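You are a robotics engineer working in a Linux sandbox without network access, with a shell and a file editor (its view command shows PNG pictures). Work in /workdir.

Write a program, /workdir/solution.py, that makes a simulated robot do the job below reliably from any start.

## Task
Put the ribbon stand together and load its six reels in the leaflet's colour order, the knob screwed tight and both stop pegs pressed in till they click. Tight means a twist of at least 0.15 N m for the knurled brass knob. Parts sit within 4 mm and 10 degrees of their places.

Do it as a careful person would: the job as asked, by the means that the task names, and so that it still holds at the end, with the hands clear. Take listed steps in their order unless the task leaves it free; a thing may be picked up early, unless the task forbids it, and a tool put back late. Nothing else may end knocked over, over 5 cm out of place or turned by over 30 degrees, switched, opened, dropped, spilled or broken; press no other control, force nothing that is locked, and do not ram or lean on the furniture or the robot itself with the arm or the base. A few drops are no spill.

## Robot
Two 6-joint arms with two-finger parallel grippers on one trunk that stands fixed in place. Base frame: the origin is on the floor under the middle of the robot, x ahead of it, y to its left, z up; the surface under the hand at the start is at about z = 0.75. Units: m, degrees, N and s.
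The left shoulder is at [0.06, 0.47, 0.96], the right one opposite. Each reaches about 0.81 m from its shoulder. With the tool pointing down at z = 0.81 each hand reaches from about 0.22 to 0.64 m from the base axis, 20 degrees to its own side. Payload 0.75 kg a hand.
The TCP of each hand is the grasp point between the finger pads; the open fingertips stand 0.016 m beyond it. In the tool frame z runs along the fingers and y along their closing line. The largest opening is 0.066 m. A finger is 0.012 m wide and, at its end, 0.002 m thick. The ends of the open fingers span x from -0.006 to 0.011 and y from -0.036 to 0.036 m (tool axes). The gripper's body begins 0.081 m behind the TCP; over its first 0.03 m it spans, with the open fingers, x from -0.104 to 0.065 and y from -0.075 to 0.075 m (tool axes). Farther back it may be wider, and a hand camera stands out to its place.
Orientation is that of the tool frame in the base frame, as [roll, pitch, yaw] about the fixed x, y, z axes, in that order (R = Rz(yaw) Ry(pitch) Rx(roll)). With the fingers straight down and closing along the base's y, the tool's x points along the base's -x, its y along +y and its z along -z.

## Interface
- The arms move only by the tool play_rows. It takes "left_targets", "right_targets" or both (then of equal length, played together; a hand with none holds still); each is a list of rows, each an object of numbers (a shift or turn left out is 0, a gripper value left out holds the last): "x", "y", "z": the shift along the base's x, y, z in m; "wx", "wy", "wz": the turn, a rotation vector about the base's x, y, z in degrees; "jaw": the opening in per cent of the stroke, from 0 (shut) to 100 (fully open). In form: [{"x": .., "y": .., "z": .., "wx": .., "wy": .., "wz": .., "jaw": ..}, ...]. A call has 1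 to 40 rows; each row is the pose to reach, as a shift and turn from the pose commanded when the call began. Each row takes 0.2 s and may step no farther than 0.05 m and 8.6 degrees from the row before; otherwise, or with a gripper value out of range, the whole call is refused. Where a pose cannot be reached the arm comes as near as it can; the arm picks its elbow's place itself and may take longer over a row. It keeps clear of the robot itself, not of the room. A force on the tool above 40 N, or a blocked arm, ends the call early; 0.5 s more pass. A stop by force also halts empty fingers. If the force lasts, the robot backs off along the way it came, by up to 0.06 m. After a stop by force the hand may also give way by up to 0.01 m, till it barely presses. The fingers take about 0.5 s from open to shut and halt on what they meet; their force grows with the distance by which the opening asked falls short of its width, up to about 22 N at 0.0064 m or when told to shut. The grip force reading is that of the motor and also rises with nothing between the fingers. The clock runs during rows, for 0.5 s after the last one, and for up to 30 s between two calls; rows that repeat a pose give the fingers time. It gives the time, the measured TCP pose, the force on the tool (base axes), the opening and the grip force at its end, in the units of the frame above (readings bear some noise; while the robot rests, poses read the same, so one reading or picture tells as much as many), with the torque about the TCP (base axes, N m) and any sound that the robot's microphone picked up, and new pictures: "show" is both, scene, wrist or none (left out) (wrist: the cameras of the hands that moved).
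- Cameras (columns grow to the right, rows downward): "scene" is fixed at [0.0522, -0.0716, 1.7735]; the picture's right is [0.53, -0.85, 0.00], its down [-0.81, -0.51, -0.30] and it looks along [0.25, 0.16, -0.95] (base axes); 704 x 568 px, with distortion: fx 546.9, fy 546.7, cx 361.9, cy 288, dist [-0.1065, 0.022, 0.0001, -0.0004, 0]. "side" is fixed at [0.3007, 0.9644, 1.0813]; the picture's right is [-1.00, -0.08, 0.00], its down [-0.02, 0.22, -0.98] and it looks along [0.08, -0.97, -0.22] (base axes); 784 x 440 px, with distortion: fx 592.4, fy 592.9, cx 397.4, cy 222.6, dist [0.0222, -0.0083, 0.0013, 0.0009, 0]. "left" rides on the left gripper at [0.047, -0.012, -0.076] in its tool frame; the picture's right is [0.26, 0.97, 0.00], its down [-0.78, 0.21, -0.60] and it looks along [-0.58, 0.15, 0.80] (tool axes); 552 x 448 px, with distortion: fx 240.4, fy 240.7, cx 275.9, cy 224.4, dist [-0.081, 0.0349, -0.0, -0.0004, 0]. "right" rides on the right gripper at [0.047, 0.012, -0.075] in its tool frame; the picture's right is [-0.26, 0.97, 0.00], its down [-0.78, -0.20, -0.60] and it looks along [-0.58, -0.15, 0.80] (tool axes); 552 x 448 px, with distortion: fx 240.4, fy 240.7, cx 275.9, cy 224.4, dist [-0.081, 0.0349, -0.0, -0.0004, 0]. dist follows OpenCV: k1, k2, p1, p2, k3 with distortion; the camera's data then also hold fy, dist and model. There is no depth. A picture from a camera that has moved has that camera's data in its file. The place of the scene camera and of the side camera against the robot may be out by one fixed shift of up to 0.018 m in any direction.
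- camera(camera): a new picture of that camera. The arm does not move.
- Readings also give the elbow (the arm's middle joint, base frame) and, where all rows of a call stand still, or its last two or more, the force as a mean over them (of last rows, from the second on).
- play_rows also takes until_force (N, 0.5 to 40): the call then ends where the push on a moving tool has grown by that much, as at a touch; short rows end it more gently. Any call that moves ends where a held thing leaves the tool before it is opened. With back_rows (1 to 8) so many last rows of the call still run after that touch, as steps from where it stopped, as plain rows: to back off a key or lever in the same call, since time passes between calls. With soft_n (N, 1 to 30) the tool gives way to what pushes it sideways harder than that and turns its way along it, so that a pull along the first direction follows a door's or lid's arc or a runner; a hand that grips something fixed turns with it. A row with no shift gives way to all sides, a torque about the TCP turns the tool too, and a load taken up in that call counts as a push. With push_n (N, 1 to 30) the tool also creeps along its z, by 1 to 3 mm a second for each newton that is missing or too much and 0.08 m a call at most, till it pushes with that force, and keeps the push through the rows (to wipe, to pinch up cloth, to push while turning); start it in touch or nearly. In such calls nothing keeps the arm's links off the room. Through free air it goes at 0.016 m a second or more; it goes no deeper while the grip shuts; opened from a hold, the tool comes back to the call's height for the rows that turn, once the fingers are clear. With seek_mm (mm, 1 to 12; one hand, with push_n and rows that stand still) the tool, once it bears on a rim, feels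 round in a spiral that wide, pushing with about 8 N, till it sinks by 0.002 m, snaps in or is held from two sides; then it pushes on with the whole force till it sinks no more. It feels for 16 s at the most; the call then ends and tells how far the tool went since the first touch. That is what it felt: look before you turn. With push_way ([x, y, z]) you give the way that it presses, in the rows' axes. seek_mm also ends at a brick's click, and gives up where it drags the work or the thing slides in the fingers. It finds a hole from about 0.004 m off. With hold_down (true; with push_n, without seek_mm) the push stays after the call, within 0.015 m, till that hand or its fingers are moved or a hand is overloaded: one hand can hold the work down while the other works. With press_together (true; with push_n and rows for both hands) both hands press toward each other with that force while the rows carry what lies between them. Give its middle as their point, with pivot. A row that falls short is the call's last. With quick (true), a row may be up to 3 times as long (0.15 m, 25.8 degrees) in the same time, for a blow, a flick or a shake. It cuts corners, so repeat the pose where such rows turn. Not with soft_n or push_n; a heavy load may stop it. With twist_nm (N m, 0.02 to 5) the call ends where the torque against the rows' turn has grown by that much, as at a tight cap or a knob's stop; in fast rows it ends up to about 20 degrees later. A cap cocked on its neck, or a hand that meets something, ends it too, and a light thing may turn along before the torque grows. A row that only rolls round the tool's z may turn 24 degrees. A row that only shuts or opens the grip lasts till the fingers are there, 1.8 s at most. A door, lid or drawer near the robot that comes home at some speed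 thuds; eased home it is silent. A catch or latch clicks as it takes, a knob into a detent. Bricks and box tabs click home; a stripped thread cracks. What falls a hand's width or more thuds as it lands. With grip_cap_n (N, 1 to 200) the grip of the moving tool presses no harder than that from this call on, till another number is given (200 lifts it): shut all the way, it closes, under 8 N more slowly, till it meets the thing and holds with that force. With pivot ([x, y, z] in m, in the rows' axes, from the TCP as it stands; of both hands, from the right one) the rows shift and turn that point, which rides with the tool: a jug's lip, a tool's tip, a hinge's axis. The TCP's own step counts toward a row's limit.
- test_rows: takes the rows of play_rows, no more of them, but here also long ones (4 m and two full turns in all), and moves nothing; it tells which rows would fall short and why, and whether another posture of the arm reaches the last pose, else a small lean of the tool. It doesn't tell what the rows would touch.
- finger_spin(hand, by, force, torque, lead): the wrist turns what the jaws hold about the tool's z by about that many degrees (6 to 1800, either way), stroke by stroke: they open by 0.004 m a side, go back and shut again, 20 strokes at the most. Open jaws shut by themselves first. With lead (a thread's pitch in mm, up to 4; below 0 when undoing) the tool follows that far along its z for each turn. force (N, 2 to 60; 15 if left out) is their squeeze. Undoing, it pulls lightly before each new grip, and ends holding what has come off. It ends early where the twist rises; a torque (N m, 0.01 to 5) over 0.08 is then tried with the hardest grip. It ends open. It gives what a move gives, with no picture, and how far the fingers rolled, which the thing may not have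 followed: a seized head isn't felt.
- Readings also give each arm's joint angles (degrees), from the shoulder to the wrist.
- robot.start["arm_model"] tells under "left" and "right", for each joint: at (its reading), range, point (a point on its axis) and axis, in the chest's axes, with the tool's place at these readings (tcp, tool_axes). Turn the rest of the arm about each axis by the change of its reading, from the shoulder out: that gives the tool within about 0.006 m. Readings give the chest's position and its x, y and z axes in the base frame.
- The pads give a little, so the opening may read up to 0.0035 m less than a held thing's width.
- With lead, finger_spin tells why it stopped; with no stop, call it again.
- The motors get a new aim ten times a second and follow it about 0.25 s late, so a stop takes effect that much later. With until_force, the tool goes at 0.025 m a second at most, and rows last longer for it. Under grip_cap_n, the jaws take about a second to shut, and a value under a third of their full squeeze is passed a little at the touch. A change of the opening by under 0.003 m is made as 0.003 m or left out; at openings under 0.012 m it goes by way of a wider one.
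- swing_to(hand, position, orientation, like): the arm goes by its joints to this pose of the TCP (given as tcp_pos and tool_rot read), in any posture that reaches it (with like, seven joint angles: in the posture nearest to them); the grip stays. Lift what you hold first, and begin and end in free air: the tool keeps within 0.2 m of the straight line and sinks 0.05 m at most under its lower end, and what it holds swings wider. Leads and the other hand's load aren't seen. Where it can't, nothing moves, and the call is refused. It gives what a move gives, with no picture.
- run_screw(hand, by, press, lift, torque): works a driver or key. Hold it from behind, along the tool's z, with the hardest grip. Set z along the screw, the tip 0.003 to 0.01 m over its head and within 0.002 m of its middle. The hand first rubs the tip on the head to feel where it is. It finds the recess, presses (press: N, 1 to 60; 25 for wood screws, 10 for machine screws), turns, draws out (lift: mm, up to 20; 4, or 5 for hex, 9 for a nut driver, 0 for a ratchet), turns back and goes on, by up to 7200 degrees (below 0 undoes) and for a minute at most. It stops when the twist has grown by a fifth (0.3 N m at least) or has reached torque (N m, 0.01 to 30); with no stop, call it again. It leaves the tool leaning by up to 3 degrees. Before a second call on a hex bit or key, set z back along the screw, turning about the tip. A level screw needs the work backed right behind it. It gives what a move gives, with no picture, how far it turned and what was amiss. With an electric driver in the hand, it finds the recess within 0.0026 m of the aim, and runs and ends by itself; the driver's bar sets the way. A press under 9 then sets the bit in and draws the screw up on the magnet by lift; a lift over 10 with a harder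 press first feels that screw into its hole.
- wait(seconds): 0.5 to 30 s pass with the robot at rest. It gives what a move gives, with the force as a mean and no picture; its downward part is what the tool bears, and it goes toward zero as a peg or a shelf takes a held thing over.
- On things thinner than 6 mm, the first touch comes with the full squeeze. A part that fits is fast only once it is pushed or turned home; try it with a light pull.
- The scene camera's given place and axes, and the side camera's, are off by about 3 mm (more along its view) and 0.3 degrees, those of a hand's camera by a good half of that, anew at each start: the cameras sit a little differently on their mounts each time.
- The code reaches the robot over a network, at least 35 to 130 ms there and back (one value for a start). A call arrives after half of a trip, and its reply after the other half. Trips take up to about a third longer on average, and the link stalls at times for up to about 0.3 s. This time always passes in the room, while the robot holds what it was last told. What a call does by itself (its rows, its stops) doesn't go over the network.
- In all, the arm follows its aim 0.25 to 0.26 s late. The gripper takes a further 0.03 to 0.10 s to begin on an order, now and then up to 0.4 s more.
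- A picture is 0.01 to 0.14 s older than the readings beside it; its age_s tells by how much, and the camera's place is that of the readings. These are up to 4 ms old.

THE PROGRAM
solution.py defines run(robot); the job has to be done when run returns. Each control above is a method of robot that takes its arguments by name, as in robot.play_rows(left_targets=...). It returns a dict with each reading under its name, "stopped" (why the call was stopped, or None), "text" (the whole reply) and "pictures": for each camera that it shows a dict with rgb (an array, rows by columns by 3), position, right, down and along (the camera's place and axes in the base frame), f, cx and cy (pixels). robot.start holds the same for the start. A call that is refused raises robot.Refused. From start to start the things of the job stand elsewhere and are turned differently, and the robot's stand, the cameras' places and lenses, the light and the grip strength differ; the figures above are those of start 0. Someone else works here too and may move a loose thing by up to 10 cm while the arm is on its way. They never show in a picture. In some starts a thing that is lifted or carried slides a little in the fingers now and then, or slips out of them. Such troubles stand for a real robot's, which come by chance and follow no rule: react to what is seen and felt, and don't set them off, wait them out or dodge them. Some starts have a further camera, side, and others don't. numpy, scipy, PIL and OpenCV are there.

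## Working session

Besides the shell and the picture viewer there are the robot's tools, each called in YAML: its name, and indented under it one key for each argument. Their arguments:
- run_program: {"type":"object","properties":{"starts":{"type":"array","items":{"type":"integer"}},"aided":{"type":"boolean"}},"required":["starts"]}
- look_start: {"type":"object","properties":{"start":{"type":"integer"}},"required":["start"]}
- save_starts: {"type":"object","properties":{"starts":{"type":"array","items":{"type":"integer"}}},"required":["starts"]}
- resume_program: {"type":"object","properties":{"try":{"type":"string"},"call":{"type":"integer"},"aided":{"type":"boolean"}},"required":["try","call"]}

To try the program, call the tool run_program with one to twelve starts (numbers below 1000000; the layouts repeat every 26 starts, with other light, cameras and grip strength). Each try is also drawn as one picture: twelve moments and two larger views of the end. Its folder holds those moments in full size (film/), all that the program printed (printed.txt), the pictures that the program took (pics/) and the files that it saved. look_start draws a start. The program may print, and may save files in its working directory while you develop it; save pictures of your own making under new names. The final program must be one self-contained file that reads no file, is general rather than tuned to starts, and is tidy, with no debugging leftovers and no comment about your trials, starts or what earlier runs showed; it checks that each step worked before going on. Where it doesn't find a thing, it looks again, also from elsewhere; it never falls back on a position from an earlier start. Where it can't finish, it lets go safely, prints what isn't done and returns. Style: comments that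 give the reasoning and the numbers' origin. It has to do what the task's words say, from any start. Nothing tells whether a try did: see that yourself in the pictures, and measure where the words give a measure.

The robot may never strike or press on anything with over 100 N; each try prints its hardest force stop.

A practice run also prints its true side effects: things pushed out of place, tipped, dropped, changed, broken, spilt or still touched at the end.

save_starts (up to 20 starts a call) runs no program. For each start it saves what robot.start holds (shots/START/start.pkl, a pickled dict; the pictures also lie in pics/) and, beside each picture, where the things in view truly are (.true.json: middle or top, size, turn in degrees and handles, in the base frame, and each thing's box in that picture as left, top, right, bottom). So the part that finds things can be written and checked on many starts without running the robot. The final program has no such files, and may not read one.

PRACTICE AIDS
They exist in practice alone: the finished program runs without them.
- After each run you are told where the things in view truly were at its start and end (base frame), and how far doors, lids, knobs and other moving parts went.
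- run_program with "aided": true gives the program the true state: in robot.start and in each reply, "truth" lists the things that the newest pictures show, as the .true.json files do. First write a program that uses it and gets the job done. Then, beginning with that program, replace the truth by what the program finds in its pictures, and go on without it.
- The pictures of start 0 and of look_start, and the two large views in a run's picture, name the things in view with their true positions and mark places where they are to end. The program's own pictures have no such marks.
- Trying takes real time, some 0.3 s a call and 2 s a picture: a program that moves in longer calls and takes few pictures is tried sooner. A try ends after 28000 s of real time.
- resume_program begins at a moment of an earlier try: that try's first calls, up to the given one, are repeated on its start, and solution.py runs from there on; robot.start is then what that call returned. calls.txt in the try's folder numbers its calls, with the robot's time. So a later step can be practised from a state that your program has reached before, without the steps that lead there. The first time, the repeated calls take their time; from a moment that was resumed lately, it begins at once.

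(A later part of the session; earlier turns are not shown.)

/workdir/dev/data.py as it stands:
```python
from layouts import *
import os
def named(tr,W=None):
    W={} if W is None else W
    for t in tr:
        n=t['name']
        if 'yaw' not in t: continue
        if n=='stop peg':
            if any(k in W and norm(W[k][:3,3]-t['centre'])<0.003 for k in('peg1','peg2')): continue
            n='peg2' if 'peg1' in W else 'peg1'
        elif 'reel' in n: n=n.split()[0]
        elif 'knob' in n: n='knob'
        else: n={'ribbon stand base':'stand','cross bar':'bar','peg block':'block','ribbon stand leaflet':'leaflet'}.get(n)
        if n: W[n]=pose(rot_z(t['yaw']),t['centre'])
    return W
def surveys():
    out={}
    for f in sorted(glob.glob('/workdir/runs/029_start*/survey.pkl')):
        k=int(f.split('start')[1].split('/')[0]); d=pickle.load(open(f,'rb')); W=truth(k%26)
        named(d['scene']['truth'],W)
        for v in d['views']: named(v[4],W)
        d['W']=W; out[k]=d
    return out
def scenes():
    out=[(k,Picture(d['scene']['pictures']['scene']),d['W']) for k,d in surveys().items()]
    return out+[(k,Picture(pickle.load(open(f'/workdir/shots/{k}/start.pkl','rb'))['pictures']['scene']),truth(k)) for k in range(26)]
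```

```bash
cd /workdir; cat src/i_job.py src/z_main.py
```

```text
# ---------------------------------------------------------------------------
# The job, in the leaflet's steps. Each step may be begun again after trouble.
# ---------------------------------------------------------------------------
Step = namedtuple("Step", "name way work")
PUSHING_TIP = vec(0.0094, 0, 0.016)     # the fingertips' edge that leads when the tilted hand pushes a reel
PRESSING_TIP = vec(-0.0004, 0, 0.016)   # and their other edge, which is then the lowest
REEL_SAG = BORE_RADIUS - ROD_RADIUS     # a reel hangs on the bar
KNOB_HOLD = KNOB.rests[0].holds[0].part
# The knob's middle when 4 mm of the stud are inside it and its thread begins, and when it bears on the hub.
KNOB_PERCHED, KNOB_SEATED = STUD_TOP - 0.004 + KNOB_HEIGHT / 2, SEAT + HUB_HEIGHT + KNOB_HEIGHT / 2
KNOB_PITCH = 0.001
PEG_TRIES = 0.0015 * np.array([(0, 0), (1, 0), (-1, 0), (0, 1), (0, -1), (2, 0), (-2, 0), (1, 1), (-1, -1), (1, -1), (-1, 1)])
TIGHT = 0.16        # N m, just over what the task asks


class Job(Handler):
    dither = np.zeros(3)        # each retry aims 1 mm to another side, in case the pictures have a steady error

    def steps(self):
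        order = self.cell.order
        steps = [Step("cross bar", BAR_WAY, self.fit_bar), Step("knob", KNOB_WAY, self.fit_knob)]
        for (k, place), end in product(enumerate(REEL_PLACES), (-1, 1)):
            reel = self.cell.reels[order[3 + k] if end > 0 else order[2 - k]]
            steps.append(Step(reel.name, reel_way(end, place), partial(self.load_reel, reel, end, place)))
        return steps + [Step(f"{name} stop peg", peg_way(end), partial(self.fit_peg, end))
                        for name, end in (("first", -1), ("second", 1))]

    def sight(self, arm, reach, pivot):
        """Measure the held part and the stand in one picture, so that the arm's own error drops out."""
        cell, picture = self.cell, arm.look()
        if cell.held(arm) and not cell.measure_hold(arm, picture):
            cell.held(arm).askew = True
            raise Trouble(f"the {cell.held(arm).name} can't be made out in the fingers")
        cell.watch(picture, cell.stand, reach, pivot)
        return picture

    def sight_end(self, arm, reach, end):
        """Like sight, and then go by the bar's end itself, which is nearer and what matters."""
        cell, bar, point = self.cell, self.cell.bar, vec(end * PEG_HOLE, 0, 0)
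        picture = self.sight(arm, reach, point + BAR_AXIS * UP)
        fit = fit_part(picture, bar.shape, bar.pose, vec(0.1, 0.1, 0.3, 0.0015, 0.0015, 0.001),
                       bodies=[(thing.shape, thing.pose) for thing in cell.known(bar)], axes=bar.pose[:3, :3])
        if fit.share > bar.kind.share:
            cell.stand.put(shifted(cell.stand.pose, apply(fit.pose, point) - apply(bar.pose, point)))
        return picture

    def seen_on_stand(self, picture, part, guesses, spread):
        """Where the picture shows a part that sits on the stand, in the stand's axes."""
        stand = self.cell.stand
        fit = fit_thing(picture, part, guesses, spread, 0.0, self.cell.known(part), stand.pose[:3, :3])
        if fit.share < part.kind.share:
            raise Trouble(f"the {part.name} can't be made out on the stand")
        return inv(stand.pose) @ fit.pose

    def best_hand(self, way):
        """The arm and the turn for going back to a part that is on the stand already."""
        options = [(*self.planner.best_turn(arm, way, way.kind.rests[0].holds[0].part), arm) for arm in self.cell.arms]
        _, end, arm = min(options, key=lambda option: option[0])
        return arm, end[:3, :3]

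    def advance(self, arm, T, slack):
        """Go slowly to T; a hand that falls short by more than `slack` has met something."""
        way = unit(T[:3, 3] - arm.pose[:3, 3])
        arm.glide(T, 0.003)
        if (T[:3, 3] - arm.pose[:3, 3]) @ way > slack:
            raise Trouble(f"the {self.cell.held(arm).name} does not go on")

    # -- Bar and knob -------------------------------------------------------
    def over_stud(self, arm, turn, height):
        """Bring the held part's hole 4 mm over the stud. Gives the hand's pose for any height of its underside."""
        cell, stand, part = self.cell, self.cell.stand, self.cell.held(arm)
        top = STUD_TOP * UP

        def tool(up, aside=0.0):
            return stand.pose @ pose(turn, top + turn @ (self.dither + (0, aside, height / 2 + up))) @ inv(part.local)

        cell.move(arm, tool(0.03))
        arm.way_out = arm.pose
        self.sight(arm, 0.02, top)
        peeks = []
        for aside in (PEEK, -PEEK):
            arm.glide(tool(0.012, aside))
            self.sight(arm, 0.004, top)
            peeks.append(stand.pose)
        stand.put(between(*peeks, 0.5))
        arm.settle(tool(0.004), part.local[:3, 3], within=0.0004)
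        return tool

    def fit_bar(self):
        cell, bar = self.cell, self.cell.bar
        if bar.carrier is cell.stand:
            return
        arm, turn = self.fetch(bar, BAR_WAY)
        tool = self.over_stud(arm, turn, HUB_HEIGHT)
        self.advance(arm, tool(-0.007), 0.005)
        # Let go any higher, the bar cocks on the stud; so it is pressed onto its seat between the cheeks.
        self.advance(arm, tool(SEAT - STUD_TOP - 0.002), 0.009)
        self.sight(arm, 0.004, STUD_TOP * UP)
        # From above, heights read up to 4 mm too large; on top of the cheeks the bar would be 6 mm higher still.
        x, y, z = (inv(cell.stand.pose) @ bar.pose)[:3, 3]
        if math.hypot(x, y) > 0.003 or z > BAR_AXIS + 0.0055:
            raise Trouble("the cross bar does not reach its seat")
        arm.relax()
        bar.put(cell.stand.pose @ pose(None, BAR_AXIS * UP), cell.stand)
        self.let_go(arm, BAR.opening, arm.way_out)

    def fit_knob(self):
        cell, stand, knob = self.cell, self.cell.stand, self.cell.knob
        if knob.carrier is stand:
            arm, turn = self.best_hand(KNOB_WAY)
            cell.move(arm, stand.pose @ pose(turn, (STUD_TOP + 0.04) * UP) @ inv(KNOB_HOLD), KNOB.opening)
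            arm.way_out = arm.pose
            self.sight(arm, 0.02, STUD_TOP * UP)
        else:
            arm, turn = self.fetch(knob, KNOB_WAY)
            self.start_knob(arm, turn)
        # A fingertip that rubs on the hub could feign the stop, so two more grips must find the knob tight.
        stops = 0
        for _ in range(16):
            self.regrip(arm)
            stops = stops + 1 if (self.tighten if stops else self.wind)(arm) else 0
            arm.relax()
            if stops == 3:
                break
        else:
            raise Trouble("the knob does not come tight")
        knob.put(stand.pose @ pose(None, KNOB_SEATED * UP), stand)
        self.let_go(arm, KNOB.opening, arm.way_out)
        # The bar had 2.5 degrees of play between the cheeks; now it is fast.
        picture = self.sight(arm, 0.01, STUD_TOP * UP)
        bar = self.seen_on_stand(picture, cell.bar, [cell.bar.pose], vec(0.2, 0.2, 2.0, 0.002, 0.002, 0.002))
        cell.bar.put(stand.pose @ pose(rot_z(bearing(bar[:3, 0])), BAR_AXIS * UP), stand)
        cell.bar.firm = knob.firm = True

    def start_knob(self, arm, turn):
        """Set the knob on, give it a first turn, and try it with a light pull."""
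        stand, knob = self.cell.stand, self.cell.knob

        def height():
            self.sight(arm, 0.006, STUD_TOP * UP)
            return (inv(stand.pose) @ knob.pose)[2, 3]

        self.advance(arm, self.over_stud(arm, turn, KNOB_HEIGHT)(-0.005), 0.008)
        if height() > KNOB_PERCHED + 0.003:
            raise Trouble("the knob does not go onto the stud")
        rise = 0.0
        try:
            self.wind(arm)
            arm.relax()
            before, T = height(), arm.pose
            arm.glide(shifted(T, 0.006 * UP), 0.003)
            rise = height() - before
            if rise > 0.003:
                raise Trouble("the knob's thread does not take")
            arm.glide(T, 0.003)
        finally:
            # In doubt it counts as fast, so that the hand never carries off the stand by it.
            if rise <= 0.003 and knob.carrier is arm:
                knob.put(stand.pose @ pose(None, (KNOB_PERCHED - KNOB_PITCH / 2) * UP), stand)

    def regrip(self, arm):
        """Open, roll the wrist back to the start of its range, and shut again with the knob in the middle of the pads."""
        knob = self.cell.knob
        arm.set_jaw(KNOB.opening)
        arm.roll(165 * SIDE[arm.hand] - arm.aim[5], 20)
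        for _ in range(2):
            self.sight(arm, 0.01, STUD_TOP * UP)
            R = frame(-UP, arm.pose[:3, 0])
            T = pose(R, knob.pose[:3, 3] - R @ KNOB_HOLD[:3, 3])
            far = gap(arm.pose, T)[0] > 0.006
            arm.settle(T, within=0.001, tries=3)
            if not far:
                break
        arm.way_out = shifted(arm.pose, 0.04 * UP)
        arm.set_jaw(0.0)
        self.cell.check_grip(arm, knob)

    def turn_knob(self, arm, angle, step, twist):
        """Turn the knob clockwise; tells whether the twist rose by `twist` on the way.

        The hand goes round the knob's axis, which lies 4 mm off its own, and bears down a little, or the stand would walk.
        """
        knob, T = self.cell.knob, arm.pose
        middle = (inv(T) @ knob.pose)[:3, 3] * (1, 0, 1)
        postures = [arm.posture(T @ turned(pose(None, KNOB_PITCH * turn / 360 * UP), rot_z(turn), middle))
                    for turn in np.arange(step, angle, step)]
        postures = [q for q in postures if q is not None]
        for first in range(0, len(postures), 23):
            reply = arm.play(arm.aims(postures[first:first + 23]), twist_nm=twist, push_n=5)
            self.cell.check_grip(arm, knob)
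            if reply["stopped"]:
                return True
        return False

    def wind(self, arm):
        """Use the wrist's whole range; tells whether the knob has met the hub."""
        knob, before = self.cell.knob, arm.q[5]
        stopped = self.turn_knob(arm, 163.0 + SIDE[arm.hand] * before, 7.0, 0.1)
        if knob.carrier is not arm:
            knob.local = pose(None, max(KNOB_SEATED, knob.local[2, 3] - KNOB_PITCH * abs(arm.q[5] - before) / 360) * UP)
        return stopped

    def tighten(self, arm):
        """Tells whether the knob stands the twist that is asked.

        A stop on twist turns the wrist back a little, and the knob with it. So a plain turn follows:
        the twist grows by 0.014 N m a degree till the pads slip, at about 0.28 N m.
        """
        tight = self.turn_knob(arm, 30.0, 4.0, TIGHT)
        if tight:
            arm.roll(-SIDE[arm.hand] * 20.0, 4.0, push_n=4)
        return tight

    # -- Reels --------------------------------------------------------------
    def load_reel(self, reel, end, place):
        bar, way = self.cell.bar, reel_way(end, place)
        if reel.carrier is bar:
            held = REEL.rests[0].holds[0].part
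            arm, turn = self.best_hand(way)
        else:
            arm, turn = self.fetch(reel, way)
            self.thread_reel(arm, turn, end)
            held = reel.local
            reel.put(bar.pose @ pose(turn, (0, 0, -REEL_SAG) + (inv(bar.pose) @ reel.pose)[:3, 3] * (1, 0, 0)), bar)
            arm.set_jaw(REEL.opening)
        self.push_reel(arm, reel, turn @ held[:3, :3].T, end, place)
        reel.firm = True

    def thread_reel(self, arm, turn, end):
        """The bar's chamfer takes up 2.8 mm. The reel goes on till its outer face is 11 mm past the bar's end."""
        cell, reel, tip = self.cell, self.cell.held(arm), vec(end * BAR_END, 0, BAR_AXIS)

        def tool(x, aside=np.zeros(3)):
            return cell.bar.pose @ pose(turn, (end * x, 0, 0) + turn @ aside) @ inv(reel.local)

        cell.move(arm, tool(0.16))
        arm.way_out = arm.pose
        self.sight(arm, 0.02, tip)
        for _ in range(3):
            arm.settle(tool(0.132, self.dither), reel.local[:3, 3], -end * cell.bar.pose[:3, 0], within=0.0007, tries=3)
            self.sight(arm, 0.004, tip)
            if norm((inv(tool(0.132, self.dither) @ reel.local) @ reel.pose)[:2, 3]) < 0.0012:
                break
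        self.advance(arm, tool(0.112, self.dither), 0.004)
        self.advance(arm, tool(0.090), 0.004)
        self.sight(arm, 0.004, tip)
        if norm((inv(cell.bar.pose) @ reel.pose)[:3, 3] - (end * 0.090, 0, 0)) > 0.005:
            raise Trouble(f"the {reel.name} does not go onto the bar")
        arm.relax()

    def push_reel(self, arm, reel, turn, end, place):
        """With the fingertips astride the bar, push the reel to its place; it can't be drawn back, so in stages."""
        cell, bar = self.cell, self.cell.bar
        along = end * bar.pose[:3, 0]

        def tool(x):
            """The hand that touches a reel whose middle is at x."""
            return bar.pose @ pose(turn, (end * (x + REEL_WIDTH / 2), 0, 0) - turn @ PUSHING_TIP)

        def put(x):
            reel.local = pose(reel.local[:3, :3], (end * x, 0, -REEL_SAG))

        def measure():
            picture = self.sight(arm, 0.006, vec(end * place, 0, BAR_AXIS))
            guesses = [shifted(reel.pose, shift * along) for shift in (0.0, -0.004, 0.004, 0.008)]
            x = end * self.seen_on_stand(picture, reel, guesses, vec(2, 2, 2, 0.005, 0.0015, 0.0015))[0, 3]
            put(x)
            return x

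        if arm.way_out is None:
            cell.move(arm, tool(0.125), 0.024)
            self.sight(arm, 0.02, vec(end * BAR_END, 0, BAR_AXIS))
        arm.way_out = tool(0.125)
        arm.glide(tool(end * reel.local[0, 3] + 0.015))
        arm.set_jaw(0.024)
        x = measure()
        if x > place + 0.002:
            goal = min(x - 0.001, place + 0.006)
            arm.glide(tool(goal), 0.004)
            put(goal)
            x = measure()
        # Once the fingertips touch the reel, it goes as far as they do.
        for _ in range(4):
            if x > place + 0.0015:
                arm.glide(shifted(arm.pose, (place + 0.0005 - x) * along), 0.002)
                put(place + 0.0005)
                x = measure()
        arm.withdraw()
        if x > place + 0.003:
            raise Trouble(f"the {reel.name} stops {1000 * (x - place):.0f} mm short of its place")

    # -- Pegs ---------------------------------------------------------------
    def fit_peg(self, end):
        cell, way = self.cell, peg_way(end)
        peg = next((peg for peg in cell.pegs if peg.carrier is cell.bar and end * peg.local[0, 3] > 0), None)
        if peg is None:
            peg = min((peg for peg in cell.pegs if peg.carrier is not cell.bar),
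                      key=lambda peg: -np.inf if peg.carrier else self.planner.fetch(peg, way)[0] if peg.known else np.inf)
            self.start_peg(*self.fetch(peg, way), end)
        if not peg.firm:
            self.press_peg(peg, end)
        peg.put(cell.bar.pose @ pose(peg.local[:3, :3], (end * PEG_HOLE, 0, ROD_RADIUS + PEG_HEAD / 2)), cell.bar)

    def start_peg(self, arm, turn, end):
        """Feel the pin into its hole, which takes up a miss of about 1.5 mm, and press it as hard as the pads bear."""
        cell, bar, peg = self.cell, self.cell.bar, self.cell.held(arm)
        hole = vec(end * PEG_HOLE, 0, ROD_RADIUS)

        def tool(out, aside, up):
            return bar.pose @ pose(turn, hole + (end * out, aside, up) - PEG_TIP) @ inv(peg.local)

        def tip():
            return apply(peg.local, PEG_TIP)

        def height():
            return apply(inv(bar.pose) @ peg.pose, PEG_TIP)[2] - ROD_RADIUS

        cell.move(arm, tool(0.02, 0, 0.015))
        arm.way_out = arm.pose
        self.sight_end(arm, 0.02, end)
        arm.settle(tool(0, 0, 0.008), tip(), tries=2)
        arm.way_out = tool(0, 0, 0.015)
        picture = self.sight_end(arm, 0.004, end)
        # A picture can't tell how a touch has tilted the peg, so it gets one round for each grip.
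        peg.askew = True
        # The peg's distance from the camera is uncertain by 4 mm; a touch beside the hole settles it.
        sight_line = unit(apply(peg.pose, PEG_TIP) - picture.place[:3, 3])
        if not arm.feel(tool(0.0045, 0, 0.006), tip(), 0.011):
            raise Trouble("the stop peg does not meet the bar")
        peg.put(shifted(peg.pose, -height() / sight_line[2] * sight_line), arm)
        for out, aside in PEG_TRIES:
            arm.glide(shifted(arm.pose, (0.004 - height()) * UP), 0.003)
            arm.feel(tool(out, aside, 0.002), tip(), 0.006)
            # The hole is snug: 6 N take the pin 2 to 5 mm in, and on the bar's top they take it nowhere.
            for force in (6, 6, 9, 9):
                if arm.press(tip(), force)[2] > -0.0005 and height() > -0.0015:
                    break
            if height() < -0.003:
                break
        else:
            raise Trouble("the stop peg does not find its hole")
        peg.firm = self.press_home(arm, tip(), PEG_PIN + height(), 22)
        if not peg.firm:
            # The hand also sinks when the pin slides off the bar, or the peg slides up between the pads.
            cell.check_grip(arm)
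            picture = arm.look()
            fit = fit_thing(picture.showing(picture.rgb), peg, [shifted(peg.pose, slide * UP) for slide in (0.0, 0.003, 0.006)],
                            vec(0.1, 0.1, 0.1, 0.001, 0.001, 0.003), 0.0, cell.known(peg))
            peg.put(fit.pose, arm)
            if height() > -0.004 or norm((apply(inv(bar.pose) @ peg.pose, PEG_TIP) - hole)[:2]) > 0.004:
                raise Trouble("the stop peg has missed its hole")
        way_out = tool(0.03, 0, 0.01)
        peg.put(bar.pose @ pose(turn, hole + max(height(), -PEG_PIN) * UP - PEG_TIP), bar)
        self.let_go(arm, PEG.opening, way_out)

    def press_home(self, arm, tip, depth, most):
        """Press ever harder till it clicks, and tell whether it did. Going deeper than `depth` or sideways is a slip."""
        clicks, gone, force = self.cell.clicks, np.zeros(3), 8
        while self.cell.clicks == clicks and force <= most and norm(gone[:2]) < 0.0035 and -gone[2] < depth + 0.003:
            step = arm.press(tip, force)
            gone += step
            force += 3 * (step[2] > -0.0007)
        arm.relax()
        return self.cell.clicks > clicks

    def press_peg(self, peg, end):
        """Press on the head with the shut fingertips, which can push harder than the pads hold."""
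        cell, bar = self.cell, self.cell.bar
        arm, turn = self.best_hand(peg_way(end))
        turn = turn @ PEG.rests[0].holds[1].part[:3, :3].T

        def tool(up):
            return bar.pose @ pose(turn, (end * PEG_HOLE, 0, ROD_RADIUS + PEG_HEAD + up) - turn @ PRESSING_TIP)

        cell.move(arm, tool(0.03), 0.0)
        arm.way_out = arm.pose
        self.sight_end(arm, 0.02, end)
        if not arm.feel(tool(PEG_PIN), PRESSING_TIP, PEG_PIN + 0.004):
            peg.lose()
            raise Trouble("the stop peg is not in its hole")
        # From 30 N on the stand might tip.
        peg.firm = self.press_home(arm, PRESSING_TIP, arm.pose[2, 3] - tool(-0.002)[2, 3], 26)
        arm.withdraw()
        if not peg.firm:
            raise Trouble("the stop peg does not click")

    # -- Going through the steps --------------------------------------------
    def recover(self):
        """Take the hands back into free air; fingers that shouldn't hold anything open first."""
        for arm in self.cell.arms:
            if self.cell.held(arm):
                with suppress(Trouble):
                    self.cell.check_grip(arm)
            with suppress(Trouble):
                if arm.way_out is not None:
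                    arm.relax()
                    if not self.cell.held(arm):
                        arm.set_jaw(arm.width + 0.012)
                    arm.withdraw()

    def attempt(self, name, work, tries=7):
        for retry in range(tries):
            self.dither = 0.001 * heading(137.5 * retry) * (retry > 1)
            try:
                return work()
            except Trouble as trouble:
                print(f"{name}: {trouble}")
                self.recover()
        raise Trouble(f"gave up at: {name}")

    def prepare(self, steps):
        """Look at the table afresh and see that the stand stands well for the steps that are left."""
        cell = self.cell
        cell.survey()
        cell.require(cell.stand)
        ways, bare = [step.way for step in steps], cell.bar.carrier is not cell.stand
        awkward = self.planner.work_costs(cell.stand.pose[None], ways if bare else ways[:1])[0] > (4.0 if bare else 20.0)
        for arm in cell.arms:
            part = cell.held(arm)
            if part and (awkward or part.kind is not steps[0].way.kind or part.kind is REEL and part.name != steps[0].name):
                self.set_down(arm)
                cell.survey()
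        if awkward:
            self.place_stand([way for way in ways if way.kind in (BAR, KNOB)] + END_WAYS, 4.0)
        if bare and not any(map(cell.held, cell.arms)):
            self.clear_round_stand()

    def do(self, steps):
        self.prepare(steps)
        steps[0].work()

    def finish(self):
        """Lay down whatever a hand still holds, and take the hands clear."""
        for arm in self.cell.arms:
            if self.cell.held(arm):
                self.attempt("letting go", partial(self.set_down, arm), 3)
        for arm in self.cell.arms:
            self.attempt("parking", partial(self.cell.park, arm), 3)


def run(robot):
    job, steps = Job(Cell(robot)), None
    try:
        job.attempt("finding the arms' errors", job.cell.calibrate, 3)
        job.attempt("reading the leaflet", job.cell.require, 2)
        steps = job.steps()
        while steps:
            job.attempt(steps[0].name, partial(job.do, steps))
            steps.pop(0)
    except Trouble as trouble:
        print(trouble)
    with suppress(Trouble):
        job.finish()
    if steps == []:
        print("Done: the stand is together, loaded and pegged.")
    else:
        print("Not done:", ", ".join(step.name for step in steps) if steps else "all of the job")
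```

```bash
cd /workdir; cat src/h_hand.py; cat dev/dry_slide.py
```

```text
# ---------------------------------------------------------------------------
# Handling: taking parts up, laying them down, and moving the stand.
# ---------------------------------------------------------------------------
class Handler:
    def __init__(self, cell):
        self.cell, self.planner = cell, Planner(cell)

    def grip(self, part, grasp):
        """Come in along the fingers, looking twice on the way, and grip the part."""
        cell, arm, held = self.cell, grasp.arm, grasp.hold.part
        middle = apply(inv(held), GRIP) * UP        # the point of the part's axis between the pads

        def tool(back):
            return part.pose @ inv(held) @ pose(None, (0, 0, -back))

        part.put(grasp.site)
        self.planner.failures[part, arm, id(grasp.hold)] += 1
        cell.move(arm, tool(STANDOFF), part.kind.opening)
        arm.way_out = arm.pose
        for back, reach in ((0.03, 0.02), (0.0, 0.004)):
            cell.watch(arm.look(), part, reach, middle)
            arm.settle(tool(back), way=arm.pose[:3, 2], within=0.001, tries=3)
            if gap(arm.pose, tool(back))[0] > 0.005:
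                raise Trouble(f"the {arm.hand} hand does not get to the {part.name}")
        arm.set_jaw(0.0, 4)
        # The pads centre the part and square it; about their closing line it stays as it lay.
        lay = inv(arm.pose) @ part.pose
        shift = (apply(lay, middle) - apply(held, middle)) * (1, 0, 1)
        turn = rot_y(rotvec(lay[:3, :3] @ held[:3, :3].T)[1])
        part.put(arm.pose @ turned(shifted(held, shift), turn, middle), arm)
        part.askew = False
        cell.check_grip(arm)
        self.planner.failures[part, arm, id(grasp.hold)] -= 1

    def pick(self, part, grasp):
        arm = grasp.arm
        self.grip(part, grasp)
        arm.way_out = shifted(arm.pose, LIFT * UP)
        arm.withdraw()
        self.cell.measure_hold(arm, arm.look())

    def slide_stand(self, grasp, run):
        """At long reach the shoulder can't lift the stand, so it slides. Aiming 12 mm high takes off most of its weight."""
        arm, stand = grasp.arm, self.cell.stand
        self.grip(stand, grasp)
        tools = run @ inv(stand.rest.at(*stand.pose[:2, 3], stand.yaw())) @ arm.pose
        try:
            legs = [arm.line(shifted(A, 0.012 * UP), shifted(B, 0.012 * UP), 0.008) for A, B in zip(tools, tools[1:])]
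            if not all(legs):
                raise Trouble(f"the {arm.hand} arm can't slide the stand that way")
            arm.follow(sum(legs, []))
            arm.glide(tools[-1])
        finally:
            arm.relax()
            stand.put(stand.rest.at(*stand.pose[:2, 3], stand.yaw()))
            self.let_go(arm, STAND.opening, arm.pose @ pose(None, (0, 0, -STANDOFF)))

    def put_down(self, arm, site):
        """Lower the held part at a site till the table bears it, and let go."""
        cell, part = self.cell, self.cell.held(arm)

        def tool(up):
            T = site @ inv(part.local)
            tips = np.vstack([apply(T, on_finger(FINGER_BLADE, sign, arm.width)) for sign in (-1, 1)])
            return shifted(T, (up + max(0.0, TABLE + 0.002 - tips[:, 2].min())) * UP)

        cell.move(arm, tool(LIFT))
        cell.measure_hold(arm, arm.look())
        arm.way_out = arm.pose
        arm.glide(tool(0.01), rest=0)
        # The table's height is known to some 1.5 mm, and the soft arm takes up that much.
        arm.glide(tool(-0.0015), 0.003)
        arm.relax()
        part.put(part.levelled(shifted(part.pose, (site[2, 3] - part.pose[2, 3]) * UP)))
        self.let_go(arm, part.kind.opening, arm.pose @ pose(None, (0, 0, -STANDOFF)))

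    def let_go(self, arm, opening, way_out):
        arm.way_out = way_out
        arm.set_jaw(opening)
        arm.withdraw()

    def set_down(self, arm, onward=None):
        """Find a site for the held part, as it lies in the fingers now, and put it there."""
        part = self.cell.held(arm)
        for held, next_ in product((part.local, part.rest.holds[0].part), (onward, None)):
            _, _, site = self.planner.lay_down(part, [Grasp(0.0, arm, None, Hold(held, 0.0, False))], next_)
            if site is not None:
                part.put(arm.pose @ held, arm)
                return self.put_down(arm, site)
        raise Trouble(f"there is no room for the {part.name}")

    def lay_aside(self, part, avoid):
        """Move a part to where it can still be taken when something stands as `avoid` says."""
        _, grasp, site = self.planner.lay_down(part, self.planner.grasps(part), avoid=avoid)
        if grasp is None:
            raise Trouble(f"the {part.name} can't be moved out of the way")
        self.pick(part, grasp)
        self.put_down(grasp.arm, site)
        self.cell.survey()

    def fetch(self, part, way):
        """Get the part into a hand so that it can go its way; gives the arm and the turn that suits the way best.

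        No hand reaches all of the table and both ends of the bar, so the part may be handed over by way of the table.
        """
        cell, planner = self.cell, self.planner
        for _ in range(6):
            if part.carrier is None:
                cell.require(part)
                _, grasp, site = planner.fetch(part, way)
                if grasp is None:
                    self.free(part)
                    continue
                try:
                    self.pick(part, grasp)
                except Moved:
                    if part.missing:
                        raise
                    # The hand has seen how it lies now.
                    grasp.arm.withdraw()
                    continue
                if site is not None:
                    self.put_down(grasp.arm, site)
                    cell.survey()
                    continue
            arm = part.carrier
            cost, end = planner.best_turn(arm, way, part.local)
            suits = any(hold.final and hold.near(part.local) for hold in part.rest.holds)
            if np.isfinite(cost) and suits and not part.askew:
                return arm, end[:3, :3]
            self.set_down(arm, planner.onward(part.rest, way))
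            cell.survey()
        raise Trouble(f"no hand gets a good hold of the {part.name}")

    def free(self, part):
        """Clear away the nearest neighbour of a part that no hand can get at."""
        room = Thing("room", Kind(Shape().rod(2, (0, 0, 0), 0.02, 0.07, "card")), place=pose(None, part.pose[:3, 3]))
        near = [(other.shape.distance(apply(inv(other.pose), part.pose[:3, 3])), other)
                for other in self.cell.loose() if other is not part and self.planner.grasps(other)]
        distance, other = min(near, key=lambda entry: entry[0], default=(np.inf, None))
        if distance > 0.1:
            raise Trouble(f"no hand can get at the {part.name}")
        self.lay_aside(other, [room])

    def place_stand(self, ways, bearable):
        """Slide the stand to where the ways are easy, if they cost more than `bearable` where it is."""
        cell, planner, stand = self.cell, self.planner, self.cell.stand
        for _ in range(8):
            cell.require(stand)
            cost = planner.work_costs(stand.pose[None], ways)[0]
            if cost <= bearable:
                return
            grasp, run = planner.stand_site(ways)
            if grasp is None or planner.work_costs(run[-1:], ways)[0] > cost - 1.0:
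                break
            in_way = [part for part in cell.loose() if planner.in_way(run, part)]
            if in_way:
                self.lay_aside(in_way[0], [Thing("room", LOADED, place=T) for T in run[2::2]])
            else:
                self.slide_stand(grasp, run)
                cell.survey()
        if not np.isfinite(cost):
            raise Trouble("the stand can't be brought within reach of both hands")

    def clear_round_stand(self):
        """Move the parts that would be hard to get at once the stand is loaded."""
        room = [Thing("room", LOADED, place=self.cell.stand.pose)]
        for part in self.cell.loose():
            now, later = (min([grasp.cost for grasp in self.planner.grasps(part, avoid)] + [np.inf]) for avoid in ((), room))
            if later > now + RELAY_COST:
                self.lay_aside(part, room)


src = open("dry.py").read(); exec(src[:src.index("def dry(")])
ims = []; ks = list(eval(sys.argv[1])); seed = int(sys.argv[2]) if len(sys.argv) > 2 else 0
for k in ks:
    t0 = time.time(); c = setup(k, seed); p = Planner(c); ways = [BAR_WAY, KNOB_WAY] + END_WAYS; S0 = c.stand.pose
    now = p.work_costs(S0[None], ways)[0]
    if now <= 4: continue
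    g, run = p.stand_site(ways)
    if g is None: print(k, "NONE", (S0[:2, 3] * 1000).round(), round(c.stand.yaw())); continue
    print(k, (S0[:2, 3] * 1000).round(), round(c.stand.yaw()), (run[6][:2, 3] * 1000).round(), "->", (run[-1][:2, 3] * 1000).round(), round(float(bearing(run[-1][:3, 0]))), desc(g), f"w{p.work_costs(run[-1:], ways)[0]:.1f} blk {p.gaps(run, c.block).min()*1000:.0f}", [t.name[:6] for t in c.loose() if p.in_way(run, t)], f"{time.time()-t0:.0f}s", flush=True)
```

```bash
cd /workdir; cat src/f_cell.py; cat dev/dry.py | head -50
```

```text
# ---------------------------------------------------------------------------
# The work cell: the link to the robot, and what is known of the things in it.
# ---------------------------------------------------------------------------
# Hand poses (for the left; x, y, z, turn, tilt, way of tilt) that show the table from all
# sides and turn every joint a good deal, so that their offsets can be told apart.
VIEWS = ((0.30, 0.30, 0.96, -25, 0, 0), (0.27, 0.08, 0.95, 0, 25, -30), (0.47, 0.18, 0.97, -165, 0, 0),
         (0.45, 0.28, 0.96, -100, 30, -90), (0.42, 0.20, 0.96, 90, 55, -90))


class Moved(Trouble):
    """A part was seen, but not where it was expected."""


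class Cell:
    def __init__(self, robot):
        self.robot = robot
        self.arms = [Arm(self, hand, robot.start) for hand in SIDE]
        self.stand, self.bar = Thing("stand", STAND, "walnut"), Thing("cross bar", BAR, "beech")
        self.knob, self.block = Thing("knob", KNOB, "brass"), Thing("spare block", BLOCK, "beech")
        self.reels = {colour: Thing(f"{colour} reel", REEL, colour) for colour in RIBBONS}
        self.pegs = [Thing("stop peg", PEG, "walnut") for _ in range(2)]
        # Large and telling things come first; each that is found is ruled out for the next.
        self.parts = [self.stand, *self.reels.values(), self.bar, self.block, self.knob, *self.pegs]
        self.leaflet, self.platform = Thing("leaflet", LEAFLET), Thing("platform", PLATFORM, place=np.eye(4))
        self.order = None
        self.clicks = 0
        self.scene_error = np.eye(4)
        # The cells of the table, and how far each lies from anything but bare table and from unknown things.
        self.top = np.ones(CELLS.shape[:2], bool)
        self.bare = np.zeros(CELLS.shape[:2])
        self.clutter = np.ones(CELLS.shape[:2])

    def call(self, control, **arguments):
        try:
            reply = getattr(self.robot, control)(**arguments)
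        except self.robot.Refused as refusal:
            raise Refusal(f"{control} was refused: {refusal}") from None
        self.clicks += any(line.startswith("heard") and "snap" in line for line in reply["text"].splitlines())
        if "left_tcp_pos" in reply:
            for arm in self.arms:
                arm.read(reply)
        return reply

    def known(self, *but):
        """The things whose place is known, but for those named."""
        return [thing for thing in (self.platform, self.leaflet, *self.parts)
                if thing.known and not any(thing is other for other in but)]

    def held(self, arm):
        return next((part for part in self.parts if part.carrier is arm), None)

    def obstacles(self, *but, also=()):
        """All known things but those named and those that a hand carries."""
        return Obstacles([thing for thing in (*self.known(*but), *also) if not any(map(thing.rides, self.arms))],
                         self.clutter)

    def loose(self):
        """The parts that lie on the table and are still to go on the stand."""
        return [part for part in self.known(self.stand) if part.kind.opening and part.carrier is None]

    def travel(self, arm, q, jaw=None):
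        load = [np.column_stack([moved_balls(inv(arm.pose) @ part.pose, part.shape.balls), part.shape.balls[:, 3]])
                for part in self.parts if part.rides(arm)]
        arm.travel(q, self.obstacles(), np.vstack(load + [np.zeros((0, 4))]), jaw)

    def park(self, arm):
        if np.abs(arm.q - PARKED).max() > 5.0:
            self.travel(arm, PARKED)

    def move(self, arm, T, jaw=None):
        """Send a hand to a pose in free air. Only one arm works at a time, so they never meet."""
        for other in self.arms:
            if other is not arm:
                self.park(other)
        q = arm.posture(T)
        if q is None:
            raise Trouble(f"the {arm.hand} arm can't reach its goal")
        self.travel(arm, q, jaw)

    # -- Looking from afar --------------------------------------------------
    def scene_picture(self):
        for arm in self.arms:
            self.park(arm)
        picture = Picture(self.call("camera", camera="scene")["pictures"]["scene"])
        picture.place = picture.place @ self.scene_error
        picture.table = table_colour([picture])
        return picture

    def tour(self, arm, lift=0.0):
        """Pictures from the five views, each raised till the hand has 4 cm of room."""
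        side = SIDE[arm.hand]
        for x, y, z, turn, tilt, way in VIEWS:
            T = pose(rot(np.cross(heading(side * way), UP) * tilt) @ tool_turn(side * turn), (x, side * y, z + lift))
            for _ in range(6):
                if self.obstacles(self.platform).clearance(*arm.balls(arm.margins(T)[0], STROKE)).min() < 0.04:
                    T = shifted(T, 0.01 * UP)
            if arm.posture(T) is not None:
                self.move(arm, T, None if self.held(arm) else STROKE)
                yield arm.look()

    def find(self, picture, part):
        """Look for a part all over the table, in the way that it lay before and then in all others."""
        fit = (search(picture, part, self.known(part), [part.rest], self.top)
               or search(picture, part, self.known(part), [rest for rest in part.kind.rests if rest is not part.rest], self.top))
        if fit:
            before = part.local
            part.rest, part.missing = fit.rest, False
            part.put(part.levelled(fit.pose))
            # Reels may hide the stand's label by now, and nobody turns the stand right round.
            if part is self.stand and self.bar.rides(part) and before[:3, 0] @ part.pose[:3, 0] < 0:
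                part.put(turned(part.pose, rot_z(180)))
        return bool(fit)

    def survey(self, picture=None):
        """Bring the places of all loose parts up to date, and map the free table."""
        picture = picture or self.scene_picture()
        self.top = table_top(picture)
        if self.order is None:
            self.order, self.leaflet.local = read_leaflet(picture) or (None, None)
        loose = [part for part in self.parts if part.carrier is None]
        for part in loose:
            if part.known:
                fit = fit_thing(picture, part, [part.pose], ON_TABLE, 0.0, self.known(part))
                part.missing = (fit.share < 0.6 or gap(fit.pose, part.pose)[0] > 0.008
                                or colour_match(picture, part, fit.pose) < 0.15)
        for part in loose:
            if not part.known:
                self.find(picture, part)
        self.map_table(picture)

    def map_table(self, picture):
        lit, bare = bare_cells(picture)
        parts = [part for part in self.known(self.platform, self.leaflet) if not any(map(part.rides, self.arms))]
        # The parts stand on bare table; 8 mm round them belong to their blurred edges.
        bare = (bare & self.top) | ndimage.binary_dilation(covered(picture, parts), iterations=4)
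        self.bare = GRID * ndimage.distance_transform_edt(ndimage.binary_closing(bare, iterations=2))
        clutter = ndimage.binary_opening(lit & ~bare, iterations=3)
        self.clutter = GRID * ndimage.distance_transform_edt(~clutter)

    def require(self, *parts):
        """Make sure that the parts and the leaflet are found; the hands look where the scene camera can't."""
        def wanting():
            return [thing for thing in (self.leaflet, *parts) if not thing.known]

        for arm in self.arms:
            for picture in self.tour(arm) if wanting() and arm.table is not None else ():
                if self.order is None:
                    self.order, self.leaflet.local = read_leaflet(picture) or (None, None)
                for part in parts:
                    if not part.known:
                        self.find(picture, part)
                if not wanting():
                    break
        if wanting():
            raise Trouble(f"the {wanting()[0].name} is not to be seen")

    # -- The joints' offsets ------------------------------------------------
    def calibrate(self):
        """Find each joint's offset, each hand camera's seat and the scene camera's error.

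        All three cameras look at the same parts; the errors are those that make them agree.
        """
        scene = self.scene_picture()
        self.survey(scene)
        views = []
        for arm in self.arms:
            pictures = list(self.tour(arm))
            if not arm.find_mount(pictures):
                raise Trouble(f"the {arm.hand} camera does not make out its fingers")
            arm.table = table_colour(pictures)
            views += [(arm, picture) for picture in pictures]
        given = scene.place @ inv(self.scene_error)
        for rough in (True, False):
            marks = self.landmarks(scene, None, False)
            for arm, picture in views:
                marks += self.landmarks(arm.place(picture), arm, rough)
            misses = self.adjust(marks, given)
            scene.place = given @ self.scene_error
            for part in self.parts:
                part.missing = True
            self.survey(scene)
        for arm in self.arms:
            agreeing = {id(mark.picture) for mark, miss in zip(marks, misses) if mark.arm is arm and miss < 2.5}
            if len(agreeing) < 3:
                raise Trouble(f"the {arm.hand} camera does not agree with the others")

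    def landmarks(self, picture, arm, rough):
        """Where the picture shows the reels' middles and two points each of the bar and the stand."""
        marks = []
        for part in (self.stand, self.bar, *self.reels.values()):
            if not part.known:
                continue
            if rough:
                near = np.linalg.norm((CELLS - part.pose[:3, 3])[..., :2], axis=-1) < 0.09
                fit = search(picture, part, self.known(part), [part.rest], near, rough=True)
            else:
                fit = fit_thing(picture, part, [part.pose], ON_TABLE * (2, 2, 1, 1, 1, 3), 0.01, self.known(part))
            if fit and fit.share > 0.7 and fit.amount > (25 if part.kind is REEL else 60):
                way = np.sign(fit.pose[:3, 0] @ part.pose[:3, 0])
                for x in (0.0,) if part.kind is REEL else (-0.07, 0.07):
                    marks.append(Landmark((part.name, x), apply(part.pose, (x, 0, 0))[:2], part.rest.pose[2, 3],
                                          arm, picture, apply(fit.X, (way * x, 0, 0))))
        return marks

    def adjust(self, marks, given):
        """Solve for the errors and the landmarks' places together; gives each sighting's miss in its own scatter."""
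        keys = list(dict.fromkeys(mark.key for mark in marks))
        places = np.array([next(mark.place for mark in marks if mark.key == key) for key in keys])
        # Joints read up to 6 degrees out; the scene camera sits 0.3 degrees and up to 2 cm off.
        scatter = np.concatenate([np.full(12, 3.0), np.radians(np.full(3, 0.3)), np.full(3, 0.012)])

        def misses(values):
            rows = []
            for mark in marks:
                if mark.arm is None:
                    camera = twist(given, values[12:18])
                else:
                    offset = values[:12].reshape(2, 6)[self.arms.index(mark.arm)]
                    camera = forward(mark.arm.hand, mark.picture.q + offset)[0] @ mark.arm.mount
                point = np.append(values[18:].reshape(-1, 2)[keys.index(mark.key)], TABLE + mark.height)
                miss = frame(mark.seen, (1, 0, 0)).T @ ((point - camera[:3, 3]) @ camera[:3, :3] - mark.seen)
                # Across its ray a sighting is good to 2 mm; along it, it rests on the apparent size.
                rows.append(miss / (0.002, 0.002, 0.002 + 6 * norm(mark.seen) ** 2 / mark.picture.f))
            return np.array(rows)

        def residuals(values, weights):
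            return np.concatenate([(misses(values) * weights[:, None]).ravel(), values[:18] / scatter])

        values = np.concatenate([arm.offset for arm in self.arms] + [np.zeros(6), places.ravel()])
        weights = np.ones(len(marks))
        # Wrong sightings lose their weight step by step.
        for leeway in (8.0, 4.0, 2.5, 2.5):
            values = least_squares(residuals, values, args=(weights,), x_scale="jac", max_nfev=8).x
            sizes = np.linalg.norm(misses(values), axis=1)
            weights = 1 / (1 + (sizes / leeway) ** 2)
        for arm, offset in zip(self.arms, values[:12].reshape(2, 6)):
            arm.offset = offset
        self.scene_error = twist(np.eye(4), values[12:18])
        return sizes

    # -- Looking closely ----------------------------------------------------
    def watch(self, picture, part, reach, pivot=(0, 0, 0)):
        """Take a loose part's place from a close picture, seeking it as far as `reach`; a plan bears half of that."""
        before = part.pose
        # From afar a peg is a few pixels, and shadows mislead about which way it points.
        turns = part.rest.turns if part.kind is PEG and reach > 0.01 else (0,)
        fit = fit_thing(picture, part, [turned(before, rot_z(turn)) for turn in turns], ON_TABLE, reach, self.known(part))
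        if fit.share > part.kind.share and (part.kind is STAND or colour_match(picture, part, fit.pose) > 0.1):
            part.put(part.levelled(fit.pose, pivot))
            if norm(apply(part.pose, pivot) - apply(before, pivot)) < reach / 2 + 0.004 and gap(part.pose, before)[1] < 25.0:
                return
        else:
            part.missing = True
        raise Moved(f"the {part.name} is not where it was")

    def check_grip(self, arm, part=None):
        part = part or self.held(arm)
        if not part.kind.widths[0] < arm.width < part.kind.widths[1]:
            if part.carrier is arm:
                part.lose()
            raise Trouble(f"the {part.name} is not in the fingers")

    def measure_hold(self, arm, picture):
        """Find how the part lies in the fingers, since it may slide; tells whether the picture shows it."""
        self.check_grip(arm)
        part = self.held(arm)
        others, axes = self.known(part), arm.pose[:3, :3]
        if part.kind is PEG:
            # The margin round the fingers would hide most of a peg. Its pin is a mirror and its head
            # looks alike at any tilt, so the tilt stays as it was when the peg lay on the table.
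            fit = fit_thing(picture.showing(picture.rgb), part, [part.pose], IN_HAND * (0.05, 0.02, 0.05, 1, 0.5, 1),
                            0.004, others, axes)
            fit.pose[:3, :3] = part.pose[:3, :3]
        else:
            fit = fit_thing(picture, part, [part.pose], IN_HAND, 0.0, others, axes)
            if fit.share <= part.kind.share:
                guesses = [turned(part.pose, rot(axes[:, 1] * turn)) for turn in (0, -15, 15)]
                fit = fit_thing(picture, part, guesses, 3 * IN_HAND, 0.006, others, axes)
        if fit.share > part.kind.share:
            part.put(fit.pose, arm)
        return fit.share > part.kind.share


Landmark = namedtuple("Landmark", "key place height arm picture seen")


from data import *
np.set_printoptions(precision=2)
class Fake:
    class Refused(Exception): pass
def setup(k,seed=0):
    d=pickle.load(open(f'/workdir/shots/{k}/start.pkl','rb')); r=Fake(); r.start=d; c=Cell(r); W=truth(k)
    S={kk%26:v for kk,v in SUR.items()}
    if k in S: W=S[k]['W']
    P=Picture((S[k]['scene'] if k in S else d)['pictures']['scene']); P.table=table_colour([P])
    for n,t in dict(stand=c.stand,bar=c.bar,knob=c.knob,block=c.block,peg1=c.pegs[0],peg2=c.pegs[1],**c.reels).items():
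        if n in W: t.put(t.rest.at(*W[n][:2,3],bearing(W[n][:3,0])+(180 if 'peg' in n else 0)))
    if 'leaflet' in W: c.leaflet.local=W['leaflet']@pose(rot_x(59.5),(0,-.097,-.1267))
    else: c.leaflet.local=(read_leaflet(P) or (0,pose(rot_z(-90)@rot_x(59.5),(.72,.05,.756))))[1]
    if k in S: c.map_table(P)
    else:
        x,y=CELLS[...,0],CELLS[...,1]; front=min(t.pose[0,3] for t in c.parts if t.known)-.04; right=min(t.pose[1,3] for t in c.parts if t.known)-.04
        left=max(t.pose[1,3] for t in c.parts if t.known)+.08
        c.bare=GRID*ndimage.distance_transform_edt((x>front)&(y>right)&(y<left)); c.clutter=GRID*ndimage.distance_transform_edt((y>right)&(y<left))
    g=np.random.default_rng(k+100*seed)
    for a in c.arms: a.offset=g.normal(0,1,6)*(1,.5,.6,2.5,1.6,2.5); a.q=PARKED.copy()
    return c
SUR=surveys()
def desc(g): 
    T=g.site@inv(g.hold.part); return f"{g.arm.hand[0]}t{angle_between(T[:3,2],-UP):.0f}"
def dry(k,seed=0):
    t0=time.time(); c=setup(k,seed); p=Planner(c); out=[]; ways=[BAR_WAY,KNOB_WAY]+END_WAYS; S0=c.stand.pose
    def view(): return draw({**{n:t.pose for n,t in c.reels.items() if t.known},**{n:t.pose for n,t in dict(stand=c.stand,bar=c.bar,knob=c.knob,block=c.block,peg1=c.pegs[0],peg2=c.pegs[1]).items() if t.known},'leaflet':pose(rot_z(bearing(c.leaflet.pose[:3,0])),apply(c.leaflet.pose,(0,.19,0)))},[S0])
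    now=p.work_costs(c.stand.pose[None],ways)[0]; out.append(f'now {now:.1f}')
    if now>4:
        cost,g,site=p.stand_site(ways)
        if g is None: out.append('NO STAND SITE'); print(k,*out); return view()
        out.append(f'S {cost:.1f} {desc(g)}/{g.cost:.1f} w{p.work_costs(site[None],ways)[0]:.1f}')
        for t in c.parts:
            if t.known and t.kind.opening and t is not c.stand and p.gaps(site,t)<0.012:
                cc,g,s=p.lay_down(t,p.grasps(t),avoid=[Thing('x',STAND,place=site)]); out.append(f'aside {t.name[:4]} {cc:.1f}')
                if g: t.put(s)
        c.stand.put(site)
    im=view()
    steps=[(c.bar,BAR_WAY),(c.knob,KNOB_WAY)]+[(c.reels[n],reel_way(e,x)) for x,pr in zip(REEL_PLACES,(('green','yellow'),('blue','pink'),('purple','red'))) for e,n in zip((-1,1),pr)]+[(c.pegs[0],peg_way(-1)),(c.pegs[1],peg_way(1))]
    for t,way in steps:
        if not t.known: continue
        s=t.name[:2] if t.kind is not PEG else 'peg'
        for n in range(3):
            cost,g,site=p.fetch(t,way)
            if g is None: s+=f':FAIL({len(p.grasps(t))},{len(p.onward(t.rest,way))})'; break
            s+=f':{desc(g)}={cost:.1f}'
            if site is None: break
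            t.put(site); cv2.drawMarker(im,(int(290-site[1,3]*500),int(330-(site[0,3]-0.15)*500)),COL.get(t.colour,(0,0,0)),cv2.MARKER_TILTED_CROSS,8,2)
        T=way.poses[0,-1]
        if t is c.bar: T=pose(None,(0,0,BAR_AXIS))
```

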